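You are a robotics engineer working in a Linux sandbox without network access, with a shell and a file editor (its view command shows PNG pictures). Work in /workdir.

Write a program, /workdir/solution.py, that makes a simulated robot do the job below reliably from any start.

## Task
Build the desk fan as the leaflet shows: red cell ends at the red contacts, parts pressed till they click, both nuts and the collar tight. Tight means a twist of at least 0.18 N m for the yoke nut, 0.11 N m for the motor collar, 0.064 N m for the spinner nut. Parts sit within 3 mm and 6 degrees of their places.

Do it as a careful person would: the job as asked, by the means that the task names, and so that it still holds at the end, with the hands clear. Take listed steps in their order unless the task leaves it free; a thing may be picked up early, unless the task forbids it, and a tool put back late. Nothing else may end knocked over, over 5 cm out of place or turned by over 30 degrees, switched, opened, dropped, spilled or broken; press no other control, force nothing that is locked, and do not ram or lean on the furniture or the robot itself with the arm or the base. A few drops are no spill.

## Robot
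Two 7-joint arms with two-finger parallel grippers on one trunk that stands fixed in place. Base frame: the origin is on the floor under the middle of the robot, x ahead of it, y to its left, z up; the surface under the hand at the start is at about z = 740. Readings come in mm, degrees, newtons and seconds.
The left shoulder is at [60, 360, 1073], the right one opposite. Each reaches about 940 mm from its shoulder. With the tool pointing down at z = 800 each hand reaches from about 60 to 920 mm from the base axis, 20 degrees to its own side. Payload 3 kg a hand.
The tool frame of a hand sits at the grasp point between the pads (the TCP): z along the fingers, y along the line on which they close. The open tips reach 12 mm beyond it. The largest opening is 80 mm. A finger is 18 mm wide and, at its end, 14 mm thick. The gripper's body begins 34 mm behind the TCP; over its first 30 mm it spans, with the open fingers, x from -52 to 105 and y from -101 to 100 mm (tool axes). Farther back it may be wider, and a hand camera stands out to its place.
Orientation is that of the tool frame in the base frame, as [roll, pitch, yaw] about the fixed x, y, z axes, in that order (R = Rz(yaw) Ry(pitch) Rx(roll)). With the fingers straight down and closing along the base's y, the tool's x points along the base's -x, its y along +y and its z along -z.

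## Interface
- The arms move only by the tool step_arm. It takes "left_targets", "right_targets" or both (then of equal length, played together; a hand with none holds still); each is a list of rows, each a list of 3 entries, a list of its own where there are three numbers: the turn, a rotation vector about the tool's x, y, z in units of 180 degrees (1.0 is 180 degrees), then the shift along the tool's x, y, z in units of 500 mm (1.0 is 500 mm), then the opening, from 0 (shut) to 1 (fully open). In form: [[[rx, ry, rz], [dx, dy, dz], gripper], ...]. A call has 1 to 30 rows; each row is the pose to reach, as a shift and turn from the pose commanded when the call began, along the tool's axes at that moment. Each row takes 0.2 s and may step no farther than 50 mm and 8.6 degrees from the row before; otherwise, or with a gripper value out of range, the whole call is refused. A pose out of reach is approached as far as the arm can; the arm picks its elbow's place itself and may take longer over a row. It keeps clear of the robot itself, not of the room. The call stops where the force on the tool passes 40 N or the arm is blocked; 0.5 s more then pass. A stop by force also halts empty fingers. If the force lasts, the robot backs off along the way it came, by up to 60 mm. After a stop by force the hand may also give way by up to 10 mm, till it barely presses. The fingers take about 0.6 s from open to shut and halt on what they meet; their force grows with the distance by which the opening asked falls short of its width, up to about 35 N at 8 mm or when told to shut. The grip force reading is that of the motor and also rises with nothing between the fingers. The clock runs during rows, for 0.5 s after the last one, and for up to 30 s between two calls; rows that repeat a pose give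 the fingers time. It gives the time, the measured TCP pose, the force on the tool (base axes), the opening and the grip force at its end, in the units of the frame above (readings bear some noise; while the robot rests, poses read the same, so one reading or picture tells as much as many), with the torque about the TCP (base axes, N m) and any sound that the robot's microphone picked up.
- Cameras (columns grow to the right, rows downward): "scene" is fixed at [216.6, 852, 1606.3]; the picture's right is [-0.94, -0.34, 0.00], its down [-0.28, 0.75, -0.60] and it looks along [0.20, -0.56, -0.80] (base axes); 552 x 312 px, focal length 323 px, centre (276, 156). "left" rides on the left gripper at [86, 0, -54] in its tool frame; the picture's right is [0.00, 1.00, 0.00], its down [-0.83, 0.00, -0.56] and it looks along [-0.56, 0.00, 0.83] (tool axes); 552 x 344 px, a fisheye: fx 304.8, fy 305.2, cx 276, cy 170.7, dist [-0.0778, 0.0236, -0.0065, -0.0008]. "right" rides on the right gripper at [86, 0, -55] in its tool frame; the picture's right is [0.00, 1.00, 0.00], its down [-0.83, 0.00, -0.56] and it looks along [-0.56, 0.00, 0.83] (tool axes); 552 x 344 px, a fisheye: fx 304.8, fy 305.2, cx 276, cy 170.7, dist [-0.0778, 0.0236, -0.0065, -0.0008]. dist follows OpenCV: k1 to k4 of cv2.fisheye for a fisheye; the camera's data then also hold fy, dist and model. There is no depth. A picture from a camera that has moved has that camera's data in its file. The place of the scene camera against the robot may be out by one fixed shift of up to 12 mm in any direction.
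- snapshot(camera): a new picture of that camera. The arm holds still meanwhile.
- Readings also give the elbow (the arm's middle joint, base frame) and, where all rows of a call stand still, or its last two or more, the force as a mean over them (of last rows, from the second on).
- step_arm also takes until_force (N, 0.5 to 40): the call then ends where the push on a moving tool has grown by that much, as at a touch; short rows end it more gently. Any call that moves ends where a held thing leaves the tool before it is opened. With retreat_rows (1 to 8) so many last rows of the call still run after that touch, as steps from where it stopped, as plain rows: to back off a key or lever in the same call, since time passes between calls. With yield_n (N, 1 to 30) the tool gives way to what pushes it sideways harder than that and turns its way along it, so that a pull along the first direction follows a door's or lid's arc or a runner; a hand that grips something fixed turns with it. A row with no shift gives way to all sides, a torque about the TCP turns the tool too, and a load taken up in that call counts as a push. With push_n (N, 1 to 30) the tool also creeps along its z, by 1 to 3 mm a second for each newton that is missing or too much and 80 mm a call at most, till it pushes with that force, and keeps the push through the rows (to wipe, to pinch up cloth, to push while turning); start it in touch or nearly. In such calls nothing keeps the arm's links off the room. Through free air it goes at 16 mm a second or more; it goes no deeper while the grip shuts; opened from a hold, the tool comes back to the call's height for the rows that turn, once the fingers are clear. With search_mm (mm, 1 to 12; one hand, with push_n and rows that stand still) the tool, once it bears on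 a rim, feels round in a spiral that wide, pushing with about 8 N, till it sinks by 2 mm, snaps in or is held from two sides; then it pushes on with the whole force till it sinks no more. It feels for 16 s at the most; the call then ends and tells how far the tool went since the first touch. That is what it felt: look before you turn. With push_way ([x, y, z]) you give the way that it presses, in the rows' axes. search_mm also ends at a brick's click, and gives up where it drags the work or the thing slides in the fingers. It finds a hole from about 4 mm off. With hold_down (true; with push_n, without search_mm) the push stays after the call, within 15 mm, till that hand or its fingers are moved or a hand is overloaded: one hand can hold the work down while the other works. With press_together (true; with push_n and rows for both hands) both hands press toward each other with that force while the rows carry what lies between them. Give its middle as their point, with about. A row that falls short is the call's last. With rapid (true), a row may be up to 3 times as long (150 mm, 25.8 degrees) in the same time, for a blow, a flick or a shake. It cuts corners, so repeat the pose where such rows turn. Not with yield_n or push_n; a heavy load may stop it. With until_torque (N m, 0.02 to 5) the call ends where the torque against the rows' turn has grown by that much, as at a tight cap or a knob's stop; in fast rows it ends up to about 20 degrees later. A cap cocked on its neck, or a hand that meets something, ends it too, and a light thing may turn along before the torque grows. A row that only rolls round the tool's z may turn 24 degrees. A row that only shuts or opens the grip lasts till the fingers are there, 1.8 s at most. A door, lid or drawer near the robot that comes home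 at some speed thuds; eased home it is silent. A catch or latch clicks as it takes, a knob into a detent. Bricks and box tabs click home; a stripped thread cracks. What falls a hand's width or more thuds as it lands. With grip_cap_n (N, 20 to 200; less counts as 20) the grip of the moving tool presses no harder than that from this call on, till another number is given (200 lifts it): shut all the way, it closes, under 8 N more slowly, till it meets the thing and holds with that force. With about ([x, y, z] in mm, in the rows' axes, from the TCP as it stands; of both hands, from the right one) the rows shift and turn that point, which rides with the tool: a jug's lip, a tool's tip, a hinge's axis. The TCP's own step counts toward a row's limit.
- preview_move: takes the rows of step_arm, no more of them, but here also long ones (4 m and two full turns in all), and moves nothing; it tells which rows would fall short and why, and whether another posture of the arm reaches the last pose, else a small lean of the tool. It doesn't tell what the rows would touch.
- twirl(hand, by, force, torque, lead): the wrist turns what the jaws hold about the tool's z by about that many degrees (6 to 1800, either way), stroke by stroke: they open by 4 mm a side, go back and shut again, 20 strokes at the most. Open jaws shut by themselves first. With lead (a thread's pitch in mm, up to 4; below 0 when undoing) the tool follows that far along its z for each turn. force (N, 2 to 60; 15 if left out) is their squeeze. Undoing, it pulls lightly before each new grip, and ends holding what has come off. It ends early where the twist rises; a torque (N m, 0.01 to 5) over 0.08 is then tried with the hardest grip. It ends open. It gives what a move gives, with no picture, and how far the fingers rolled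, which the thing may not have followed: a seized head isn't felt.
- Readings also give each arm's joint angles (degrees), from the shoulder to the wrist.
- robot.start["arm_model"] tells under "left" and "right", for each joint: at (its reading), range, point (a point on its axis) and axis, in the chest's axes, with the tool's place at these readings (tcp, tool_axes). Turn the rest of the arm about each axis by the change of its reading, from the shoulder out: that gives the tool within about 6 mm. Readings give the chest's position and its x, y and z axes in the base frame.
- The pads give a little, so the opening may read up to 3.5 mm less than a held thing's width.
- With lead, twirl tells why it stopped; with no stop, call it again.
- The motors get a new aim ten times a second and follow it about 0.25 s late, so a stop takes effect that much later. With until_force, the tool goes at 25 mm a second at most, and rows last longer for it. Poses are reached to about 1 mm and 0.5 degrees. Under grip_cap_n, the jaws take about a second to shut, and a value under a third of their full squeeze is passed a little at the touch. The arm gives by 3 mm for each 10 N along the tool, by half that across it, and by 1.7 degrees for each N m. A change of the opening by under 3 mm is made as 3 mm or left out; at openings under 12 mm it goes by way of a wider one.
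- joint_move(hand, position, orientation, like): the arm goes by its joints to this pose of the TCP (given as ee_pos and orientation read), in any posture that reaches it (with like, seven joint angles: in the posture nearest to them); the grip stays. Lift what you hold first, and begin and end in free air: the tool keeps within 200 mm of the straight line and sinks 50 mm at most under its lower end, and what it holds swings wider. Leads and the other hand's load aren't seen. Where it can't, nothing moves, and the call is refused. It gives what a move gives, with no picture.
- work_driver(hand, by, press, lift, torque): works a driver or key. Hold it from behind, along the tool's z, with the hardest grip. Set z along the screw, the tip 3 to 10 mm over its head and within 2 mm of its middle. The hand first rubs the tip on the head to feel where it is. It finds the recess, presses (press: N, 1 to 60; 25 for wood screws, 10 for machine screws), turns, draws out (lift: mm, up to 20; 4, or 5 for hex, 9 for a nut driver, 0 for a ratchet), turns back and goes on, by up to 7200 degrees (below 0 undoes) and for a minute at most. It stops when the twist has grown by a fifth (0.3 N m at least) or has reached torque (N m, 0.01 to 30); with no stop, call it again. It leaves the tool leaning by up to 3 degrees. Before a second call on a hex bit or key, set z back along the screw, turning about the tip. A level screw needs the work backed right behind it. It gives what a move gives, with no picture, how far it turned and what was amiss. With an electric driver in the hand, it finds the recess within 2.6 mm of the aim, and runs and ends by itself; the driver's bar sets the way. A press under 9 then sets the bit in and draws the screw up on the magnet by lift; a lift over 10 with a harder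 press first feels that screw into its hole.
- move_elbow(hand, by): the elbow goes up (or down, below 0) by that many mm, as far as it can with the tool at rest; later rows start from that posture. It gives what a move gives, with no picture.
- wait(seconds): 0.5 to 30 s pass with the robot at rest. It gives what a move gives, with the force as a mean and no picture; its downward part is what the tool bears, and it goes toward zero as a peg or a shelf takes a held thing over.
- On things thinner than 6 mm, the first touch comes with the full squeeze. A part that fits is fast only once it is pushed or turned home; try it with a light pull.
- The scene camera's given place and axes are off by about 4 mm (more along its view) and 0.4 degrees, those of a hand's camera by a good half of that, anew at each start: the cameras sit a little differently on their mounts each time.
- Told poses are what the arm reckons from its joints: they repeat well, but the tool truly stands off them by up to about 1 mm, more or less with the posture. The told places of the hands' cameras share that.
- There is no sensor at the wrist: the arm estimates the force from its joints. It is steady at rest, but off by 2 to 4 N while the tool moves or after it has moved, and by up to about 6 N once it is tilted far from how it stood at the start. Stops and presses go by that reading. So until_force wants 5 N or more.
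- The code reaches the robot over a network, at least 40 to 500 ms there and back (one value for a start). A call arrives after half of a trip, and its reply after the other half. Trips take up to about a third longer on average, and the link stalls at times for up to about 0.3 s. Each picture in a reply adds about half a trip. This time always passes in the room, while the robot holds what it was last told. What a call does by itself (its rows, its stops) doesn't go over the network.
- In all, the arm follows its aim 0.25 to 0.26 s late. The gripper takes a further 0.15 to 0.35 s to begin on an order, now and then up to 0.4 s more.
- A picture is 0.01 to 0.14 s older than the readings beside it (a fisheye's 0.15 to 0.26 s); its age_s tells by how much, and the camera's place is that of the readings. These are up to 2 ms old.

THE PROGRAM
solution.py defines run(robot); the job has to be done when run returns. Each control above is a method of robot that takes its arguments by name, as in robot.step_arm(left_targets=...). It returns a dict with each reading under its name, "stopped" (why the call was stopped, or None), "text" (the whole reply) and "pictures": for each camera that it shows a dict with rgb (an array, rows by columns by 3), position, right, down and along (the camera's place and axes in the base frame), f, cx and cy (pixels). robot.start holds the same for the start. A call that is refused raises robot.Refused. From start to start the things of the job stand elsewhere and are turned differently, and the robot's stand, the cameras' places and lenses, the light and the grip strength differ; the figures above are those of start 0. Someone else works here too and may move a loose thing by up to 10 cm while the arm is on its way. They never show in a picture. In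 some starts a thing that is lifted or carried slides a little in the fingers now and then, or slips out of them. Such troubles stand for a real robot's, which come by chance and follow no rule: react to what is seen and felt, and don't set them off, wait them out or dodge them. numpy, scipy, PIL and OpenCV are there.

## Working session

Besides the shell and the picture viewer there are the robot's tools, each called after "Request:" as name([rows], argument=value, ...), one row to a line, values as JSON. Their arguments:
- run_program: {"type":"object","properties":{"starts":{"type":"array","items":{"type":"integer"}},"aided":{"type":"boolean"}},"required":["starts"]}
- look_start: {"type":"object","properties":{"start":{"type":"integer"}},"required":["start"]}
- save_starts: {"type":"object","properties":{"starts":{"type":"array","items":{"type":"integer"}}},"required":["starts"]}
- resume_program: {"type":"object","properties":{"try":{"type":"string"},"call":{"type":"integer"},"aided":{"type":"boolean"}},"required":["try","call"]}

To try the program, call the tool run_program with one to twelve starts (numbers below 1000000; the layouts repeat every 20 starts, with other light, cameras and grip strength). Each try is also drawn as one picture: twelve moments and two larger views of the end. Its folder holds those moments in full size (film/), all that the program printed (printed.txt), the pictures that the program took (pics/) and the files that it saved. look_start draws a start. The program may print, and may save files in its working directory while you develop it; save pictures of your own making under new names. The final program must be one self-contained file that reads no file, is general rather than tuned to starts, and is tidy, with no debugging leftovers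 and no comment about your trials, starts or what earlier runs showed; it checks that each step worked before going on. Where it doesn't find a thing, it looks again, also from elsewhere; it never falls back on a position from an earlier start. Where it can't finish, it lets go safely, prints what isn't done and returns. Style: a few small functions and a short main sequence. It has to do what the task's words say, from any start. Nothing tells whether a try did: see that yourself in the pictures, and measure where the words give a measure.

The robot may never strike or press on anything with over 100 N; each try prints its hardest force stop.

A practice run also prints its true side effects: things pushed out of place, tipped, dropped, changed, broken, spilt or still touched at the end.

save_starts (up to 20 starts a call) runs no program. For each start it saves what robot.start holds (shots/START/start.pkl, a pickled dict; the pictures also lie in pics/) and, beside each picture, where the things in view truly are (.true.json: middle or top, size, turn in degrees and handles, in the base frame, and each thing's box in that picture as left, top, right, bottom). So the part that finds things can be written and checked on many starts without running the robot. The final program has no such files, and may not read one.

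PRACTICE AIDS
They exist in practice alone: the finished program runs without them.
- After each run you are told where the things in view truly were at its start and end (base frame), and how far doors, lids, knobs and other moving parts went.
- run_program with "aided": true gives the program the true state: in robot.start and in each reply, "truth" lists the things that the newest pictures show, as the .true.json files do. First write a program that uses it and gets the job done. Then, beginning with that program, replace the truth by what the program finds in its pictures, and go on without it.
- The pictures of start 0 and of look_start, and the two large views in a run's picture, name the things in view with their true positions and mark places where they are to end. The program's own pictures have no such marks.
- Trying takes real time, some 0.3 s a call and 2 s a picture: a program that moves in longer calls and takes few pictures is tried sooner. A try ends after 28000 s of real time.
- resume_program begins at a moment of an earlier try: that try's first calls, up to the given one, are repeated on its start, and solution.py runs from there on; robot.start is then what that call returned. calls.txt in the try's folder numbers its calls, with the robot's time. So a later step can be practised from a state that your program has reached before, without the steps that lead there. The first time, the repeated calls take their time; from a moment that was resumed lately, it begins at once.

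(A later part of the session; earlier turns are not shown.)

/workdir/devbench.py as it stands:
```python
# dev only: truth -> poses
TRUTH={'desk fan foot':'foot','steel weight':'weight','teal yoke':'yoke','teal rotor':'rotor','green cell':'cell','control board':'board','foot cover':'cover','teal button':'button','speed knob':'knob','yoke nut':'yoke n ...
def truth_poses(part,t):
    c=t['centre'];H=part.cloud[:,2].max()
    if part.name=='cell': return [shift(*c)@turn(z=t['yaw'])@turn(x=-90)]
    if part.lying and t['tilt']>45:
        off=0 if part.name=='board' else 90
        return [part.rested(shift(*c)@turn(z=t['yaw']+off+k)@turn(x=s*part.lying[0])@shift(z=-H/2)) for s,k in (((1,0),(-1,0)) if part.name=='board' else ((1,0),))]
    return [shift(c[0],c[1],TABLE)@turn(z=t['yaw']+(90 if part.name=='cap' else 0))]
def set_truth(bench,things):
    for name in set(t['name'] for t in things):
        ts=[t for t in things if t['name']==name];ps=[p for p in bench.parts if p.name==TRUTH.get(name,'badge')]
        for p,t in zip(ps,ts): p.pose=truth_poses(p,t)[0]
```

```bash
cd /workdir && ls && wc -l src/*.py && cat mk.sh && cat full.py
```

```text
__pycache__
ba.py
bias.py
cal1.py
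cal2.py
cl.py
data
dbg.py
det0.py
det1.py
det2.py
dev.py
devbench.py
devdata.py
devrun.py
dims.py
dims2.py
dims3.py
dt.sh
ed1.py
ed2.py
env.sh
es.py
ff.py
fs.py
full.py
lay.py
lg.sh
lib0.py
m1.py
m2.py
m3.py
me_left3.pkl
mk.sh
mklay.py
mo.py
mo2.py
mock.py
mockall.sh
old
p1.py
p2.py
p3.py
p4.py
p5.py
p6.py
p7.py
p8.py
parts3.pkl
pics
rp.py
rt1.py
runs
sc.py
shots
show.py
solution.py
src
start0
sub.py
surv.py
t1.py
t10.py
t11.py
t2.py
t3.py
t4.py
t5.py
t6.py
t6lib.py
t7.py
t8.py
t9.py
tools.py
tplan.py
tr.py
tri.py
tt.py
tu.py
und.py
v
yk.py
  111 src/a_geom.py
   96 src/b_kin.py
  115 src/c_hand.py
  283 src/d_see.py
  167 src/e_parts.py
  118 src/ea_find.py
  221 src/f_bench.py
  397 src/g_work.py
   34 src/h_job.py
   18 src/z_main.py
 1560 total
#!/bin/bash
# mk.sh main.py [state.pkl]
export LC_ALL=C; cd /workdir; cat src/[a-y]*_*.py devbench.py devrun.py $1 > solution.py
if [ -n "$2" ]; then echo "STATE='$(base64 -w0 $2)'" >> solution.py; else echo "STATE=None" >> solution.py; fi
python3 -m py_compile solution.py
def probe(b,part):
    h=b.left
    if part.name=='yoke':
        start,a=stroke_window(b,h,b.named('yoke nut')[0]);tool=at_height(start@turn(z=a/2),part.pose[2,3]+11.2+12);op=36
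    else:
        tool=min((part.pose@shift(z=36)@turn(z=y)@DOWN for y in ANY_YAW),key=h.chain.strain);op=12
    b.travel(h,raised(tool,50),op);h.lower(raised(tool,-2),7);h.clicks=0;log(' PROBE touch',part.name,h.pose[2,3]-tool[2,3],h.force)
    for f in (15,30): h.push(f);log(' PROBE',f,h.pose[2,3]-tool[2,3],h.force,h.clicks)
    h.rise(70);confirm(b,part);truth(part.name)
def run(robot):
    b=begin(robot,STATE)
    import re
    m=re.search(r'start(\d+)',os.getcwd());k=int(m.group(1)) if m else 1
    try:
        if not STATE:
            insist(b,find_all);insist(b,calibrate,b.right,b.named('guard','cover','foot'));insist(b,calibrate,b.left,b.named('foot'));insist(b,find_all)
        for part in b.parts[1:]:
            if part not in b.foot.riders or (part.thread or part.press) and not part.fast:
                insist(b,mount,part)
                if k in (73,77,81) and part.name in('yoke','rotor'):
                    with suppress(Trouble): probe(b,part)
        save_state(b,'done')
    except Trouble as t: print('Not done from',part.name if 'part' in dir() else 'start',t)
    except Exception: log(traceback.format_exc());print('crash')
    for step in (let_go, lambda bench: bench.park(bench.left)):
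        with suppress(Trouble, robot.Refused): step(b)
    finish()
```

```bash
cd /workdir && cat src/a_geom.py src/b_kin.py src/c_hand.py
```

```text
from collections import namedtuple
from contextlib import suppress
from functools import cached_property
from itertools import islice, product

import numpy as np
import cv2
from scipy import ndimage
from scipy.optimize import linear_sum_assignment
from scipy.spatial import cKDTree
from scipy.spatial.transform import Rotation

TABLE = 740.4
HIGH = 1050.0
UP = np.array([0.0, 0.0, 1.0])


class Trouble(Exception):
    """A step did not work as it should."""


def check(condition, trouble):
    if not condition:
        raise Trouble(trouble)


# ---------------------------------------------------------------- poses (4 x 4, mm and degrees)

def shift(x=0.0, y=0.0, z=0.0):
    pose = np.eye(4)
    pose[:3, 3] = x, y, z
    return pose


def turn(x=0.0, y=0.0, z=0.0):
    """The turn about the given rotation vector."""
    pose = np.eye(4)
    pose[:3, :3] = cv2.Rodrigues(np.radians([float(x), float(y), float(z)]))[0]
    return pose


def inv(pose):
    back = np.eye(4)
    back[:3, :3] = pose[:3, :3].T
    back[:3, 3] = -pose[:3, :3].T @ pose[:3, 3]
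    return back


def apply(pose, points):
    return np.asarray(points, float) @ pose[:3, :3].T + pose[:3, 3]


def rotvec(pose):
    return Rotation.from_matrix(pose[:3, :3]).as_rotvec(degrees=True)


def heading(pose):
    return np.degrees(np.arctan2(pose[1, 0], pose[0, 0]))


def lean(pose):
    """How far the z axis of a pose is from upright."""
    return np.degrees(np.arccos(np.clip(pose[2, 2], -1, 1)))


def wrap(angle, period=360.0):
    return (angle + period / 2) % period - period / 2


def raised(pose, by):
    return shift(z=by) @ pose


def at_height(pose, z):
    return raised(pose, z - pose[2, 3])


def apart(a, b):
    return float(np.linalg.norm(a[:3, 3] - b[:3, 3]))


def angle_between(a, b):
    return float(np.linalg.norm(rotvec(inv(a) @ b)))


DOWN = np.diag([-1.0, 1.0, -1.0, 1.0])


def swing_and_twist(tool):
    """Splits a tool pose into its tilt from straight down and its yaw."""
    axis = np.cross(-UP, tool[:3, 2])
    size = np.linalg.norm(axis)
    swing = axis / max(size, 1e-9) * np.degrees(np.arctan2(size, -tool[2, 2]))
    return swing, heading(turn(*-swing) @ tool @ DOWN)


def upright(tool):
    return shift(*tool[:3, 3]) @ turn(z=swing_and_twist(tool)[1]) @ DOWN


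def rolls(tool, angle):
    """Poses that roll a tool about its own axis."""
    count = int(np.ceil(abs(angle) / 23.5))
    return [tool @ turn(z=angle * (k + 1) / count) for k in range(count)]


def between(start, goal, step=45.0):
    """Poses on the straight way to the goal."""
    change = rotvec(inv(start) @ goal)
    count = int(np.ceil(max(apart(start, goal) / step, np.linalg.norm(change) / 8) - 1e-6))
    return [shift(*(goal[:3, 3] - start[:3, 3]) * s) @ start @ turn(*change * s) for s in np.linspace(0, 1, count + 1)[1:]]

# ---------------------------------------------------------------- the arms

class Chain:
    """The joints of one arm, to know beforehand what it can reach."""

    def __init__(self, model, chest):
        self.at, self.range = np.array(model["at"]), np.array(model["range"])
        self.points = np.array(model["point"]) + chest
        self.axes = np.array(model["axis"]) / np.linalg.norm(model["axis"], axis=1, keepdims=True)
        self.cross = np.array([np.cross(np.eye(3), axis) for axis in self.axes])
        self.tool = shift(*(np.array(model["tcp"]) + chest))
        self.tool[:3, :3] = Rotation.from_matrix(np.array(model["tool_axes"]).T).as_matrix()
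        self.shoulder = self.points[0]
        self.sense = np.sign(self.axes[0, 2])

    def forward(self, joints):
        """The tool's pose, and a point on each joint's axis with that axis."""
        angles = np.radians(joints - self.at)[:, None, None]
        turns = np.eye(3) + np.sin(angles) * self.cross + (1 - np.cos(angles)) * self.cross @ self.cross
        pose, points, axes = np.eye(4), np.empty((7, 3)), np.empty((7, 3))
        for k, (rotation, point) in enumerate(zip(turns, self.points)):
            points[k], axes[k] = pose[:3, :3] @ point + pose[:3, 3], pose[:3, :3] @ self.axes[k]
            pose[:3, :3] = pose[:3, :3] @ rotation
            pose[:3, 3] = points[k] - pose[:3, :3] @ point
        return pose @ self.tool, points, axes

    def solve(self, goal, joints, rounds=25):
        """The posture near the given one that reaches the goal well inside the joints' limits, or None."""
        for _ in range(rounds):
            pose, points, axes = self.forward(joints)
            miss = np.r_[(goal[:3, 3] - pose[:3, 3]) / 300, cv2.Rodrigues(goal[:3, :3] @ pose[:3, :3].T)[0].ravel()]
            if np.abs(miss).max() < 3e-3:
                return joints
            jacobian = np.vstack([np.cross(axes, pose[:3, 3] - points).T / 300, axes.T])
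            change = jacobian.T @ np.linalg.solve(jacobian @ jacobian.T + 1e-3 * np.eye(6), miss)
            joints = joints + np.degrees(change) * min(1, 0.5 / np.abs(change).max())
            joints = np.clip(joints, self.range[:, 0] + 2, self.range[:, 1] - 2)
        return None

    def track(self, poses, joints):
        for pose in poses:
            joints = None if joints is None else self.solve(pose, joints, 8)
        return joints

    def bearing(self, pose):
        offset = pose[:2, 3] - self.shoulder[:2]
        return np.degrees(np.arctan2(offset[1], offset[0]))

    def arc(self, start, goal, long_way):
        """Tool poses that lead round the shoulder to the goal, the wrist rolling the short or the long way."""
        def polar(pose):
            local = turn(z=-self.bearing(pose)) @ shift(*-self.shoulder) @ pose
            swing, yaw = swing_and_twist(local)
            return np.r_[self.bearing(pose), local[:3, 3], swing, yaw]

        def pose_at(p):
            return shift(*self.shoulder) @ turn(z=p[0]) @ shift(*p[1:4]) @ turn(*p[4:7]) @ turn(z=p[7]) @ DOWN

        first, change = polar(start), polar(goal) - polar(start)
        change[7] = wrap(change[7]) - long_way * np.copysign(360.0, wrap(change[7]))
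        samples = [pose_at(first + s * change) for s in np.linspace(0, 1, 9)]
        count = int(8 * max(max(apart(a, b) / 46, angle_between(a, b) / 8.2) for a, b in zip(samples, samples[1:]))) + 1
        return [pose_at(first + change * (k + 1) / count) for k in range(count)]

    def route(self, joints, start, goal, height):
        """Poses that lead up to a height, round to the goal and down, if the arm can follow them."""
        first, last = at_height(start, height), at_height(goal, height)
        for rise, over in ((first, last), (upright(first), upright(last))):
            for long_way in (False, True):
                across = between(first, rise) + self.arc(rise, over, long_way) + between(over, last)
                legs = between(start, first), across, between(last, goal)
                if self.track(sum(legs, []), joints) is not None:
                    return legs
        return None

    def posture(self, goal):
        """The elbow-up posture for a tool pose, or None."""
        bearing = self.bearing(goal)
        roll = wrap(self.sense * (bearing - swing_and_twist(goal)[1]) - self.range[6].mean()) + self.range[6].mean()
        far = np.clip((np.linalg.norm(goal[:2, 3] - self.shoulder[:2]) - 400) / 400, -0.5, 1)
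        return self.solve(goal, np.array([self.sense * bearing, 10 + 45 * far, 0, 145 - 85 * far, 0, 30 + 40 * far, roll]))

    def slack(self, joints):
        """How many degrees a posture keeps from the nearest limit, a stretched elbow being one."""
        if joints is None:
            return -1.0
        return min((joints - self.range[:, 0]).min(), (self.range[:, 1] - joints).min(), (joints[3] - 40) / 2)

    def strain(self, tool):
        """How awkward a tool pose is: the wrist rolled far or nearly straight, or the elbow swung aside."""
        joints = self.posture(tool)
        if joints is None:
            return np.inf
        return abs(joints[6] - self.range[6].mean()) / 10 + 2 * max(0, 18 - joints[5]) + abs(joints[2]) / 3



GIVE = 0.38


class Hand:
    """One arm with its gripper and camera. All goals are tool poses in the base frame."""

    def __init__(self, robot, side):
        self.robot, self.side = robot, side
        self.chain = Chain(robot.start["arm_model"][side], np.array(robot.start["chest position"]))
        self.mount_error, self.clicks = np.eye(4), 0
        self.held = self.hold = self.held_width = self.way_back = None
        self.read(robot.start)
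        self.aim = self.pose
        self.opening = 80.0 if self.width > 78 else 0.0

    def listen(self, reply):
        self.clicks += (reply.get("heard") or "").count("snap")
        return reply

    def read(self, reply):
        value = lambda name: np.array(reply[f"{self.side}_{name}"], float)
        self.pose = shift(*value("ee_pos"))
        self.pose[:3, :3] = Rotation.from_euler("xyz", value("orientation"), degrees=True).as_matrix()
        self.joints, self.width = value("joint angles"), float(value("gripper_width"))
        self.force, self.torque = value("ft_force"), value("torque")
        return self.listen(reply)

    def is_at(self, goal):
        return apart(self.pose, goal) < 4 and angle_between(self.pose, goal) < 2.5

    def check_hold(self):
        if self.held and self.opening == 0 and self.width < 0.6 * self.held_width:
            part, self.held = self.held, None
            part.pose, part.tumbled = part.rested(self.pose @ self.hold), True
            raise Trouble(f"the {part.name} slipped out of the fingers")

    def play(self, poses, opening=None, **options):
        """Runs through the poses, one a row, and tells whether it came to their end."""
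        openings = np.broadcast_to(self.opening if opening is None else np.clip(opening, 0, 80), len(poses))
        for first in range(0, len(poses), 30):
            batch = list(zip(poses, openings))[first:first + 30]
            rows = [[(rotvec(step) / 180).tolist(), (step[:3, 3] / 500).tolist(), float(width) / 80]
                    for pose, width in batch for step in [inv(self.aim) @ pose]]
            stopped = self.read(self.robot.step_arm(**{f"{self.side}_targets": rows}, **options))["stopped"]
            last, self.opening = batch[-1]
            self.aim = self.pose if stopped or "search_mm" in options else shift(*last[:3, 3]) @ turn(*rotvec(last))
            if "push_n" in options and not stopped:
                self.aim = at_height(self.aim, self.pose[2, 3] - GIVE * max(self.force[2], 0))
            self.check_hold()
            if stopped:
                return False
        return True

    def go(self, goal, rest=0, step=45, **options):
        return self.play((between(self.aim, goal, step) or [goal]) + [goal] * rest, **options)

    def rise(self, by, **options):
        return self.go(raised(self.aim, by), **options)

    def grip(self, opening):
        self.play([self.aim], opening)

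    def push(self, force, rows=5, **options):
        """Pushes straight down for a while."""
        self.play([self.aim] * rows, push_n=force, push_way=(-self.aim[2, :3]).tolist(), **options)

    def eased(self):
        """The aim at which the hand stays where it is without pushing."""
        return at_height(self.aim, self.pose[2, 3])

    def lower(self, goal, force=9, step=45):
        """Goes to the goal or as far as a touch lets it. A touch that is only felt once doesn't count."""
        for _ in range(4):
            before = self.pose
            if self.go(goal, step=step, until_force=force):
                return True
            if apart(before, self.pose) < 0.8:
                break
        return False

    def approach(self, goal):
        """Comes down on the goal gently, and on the last bit makes up for what the arm lags behind its aim."""
        return self.lower(raised(goal, 7)) and self.lower(goal @ inv(self.pose) @ self.aim, step=1.5)

    def hover(self, goal):
        """Brings what it holds exactly to a pose. The arm ignores tiny steps, so it corrects in little hops."""
        self.lower(goal @ inv(self.hold))
        for _ in range(4):
            miss = (goal - self.pose @ self.hold)[:2, 3]
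            if np.hypot(*miss) < 0.3:
                break
            aim = shift(*0.7 * miss) @ self.aim
            self.play([raised(aim, 6), raised(aim, 6), raised(aim, 3), aim])

    def swing(self, goal):
        """Goes by the joints, high over the table, into the elbow-up posture above the goal."""
        top = at_height(goal, max(HIGH, goal[2, 3]))
        over = next((tool for tool in [top, *between(top, upright(top))] if self.chain.posture(tool) is not None), None)
        check(over is not None, "a pose is out of reach")
        joints = self.chain.posture(over)
        self.aim = self.pose
        self.rise(max(0, HIGH - self.aim[2, 3]))
        angles = Rotation.from_matrix(over[:3, :3]).as_euler("xyz", degrees=True)
        reply = self.read(self.robot.joint_move(hand=self.side, position=over[:3, 3].tolist(), orientation=angles.tolist(), like=joints.tolist()))
        self.aim = self.pose if reply["stopped"] else over
        self.check_hold()

    def load(self):
        return [(self.held.shape, self.pose @ self.hold)] if self.held else []

    def look(self):
        picture = self.listen(self.robot.snapshot(camera=self.side))["pictures"][self.side]
        return View(dict(picture, tool=self.pose, width=self.width), self.mount_error, self.load())
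```

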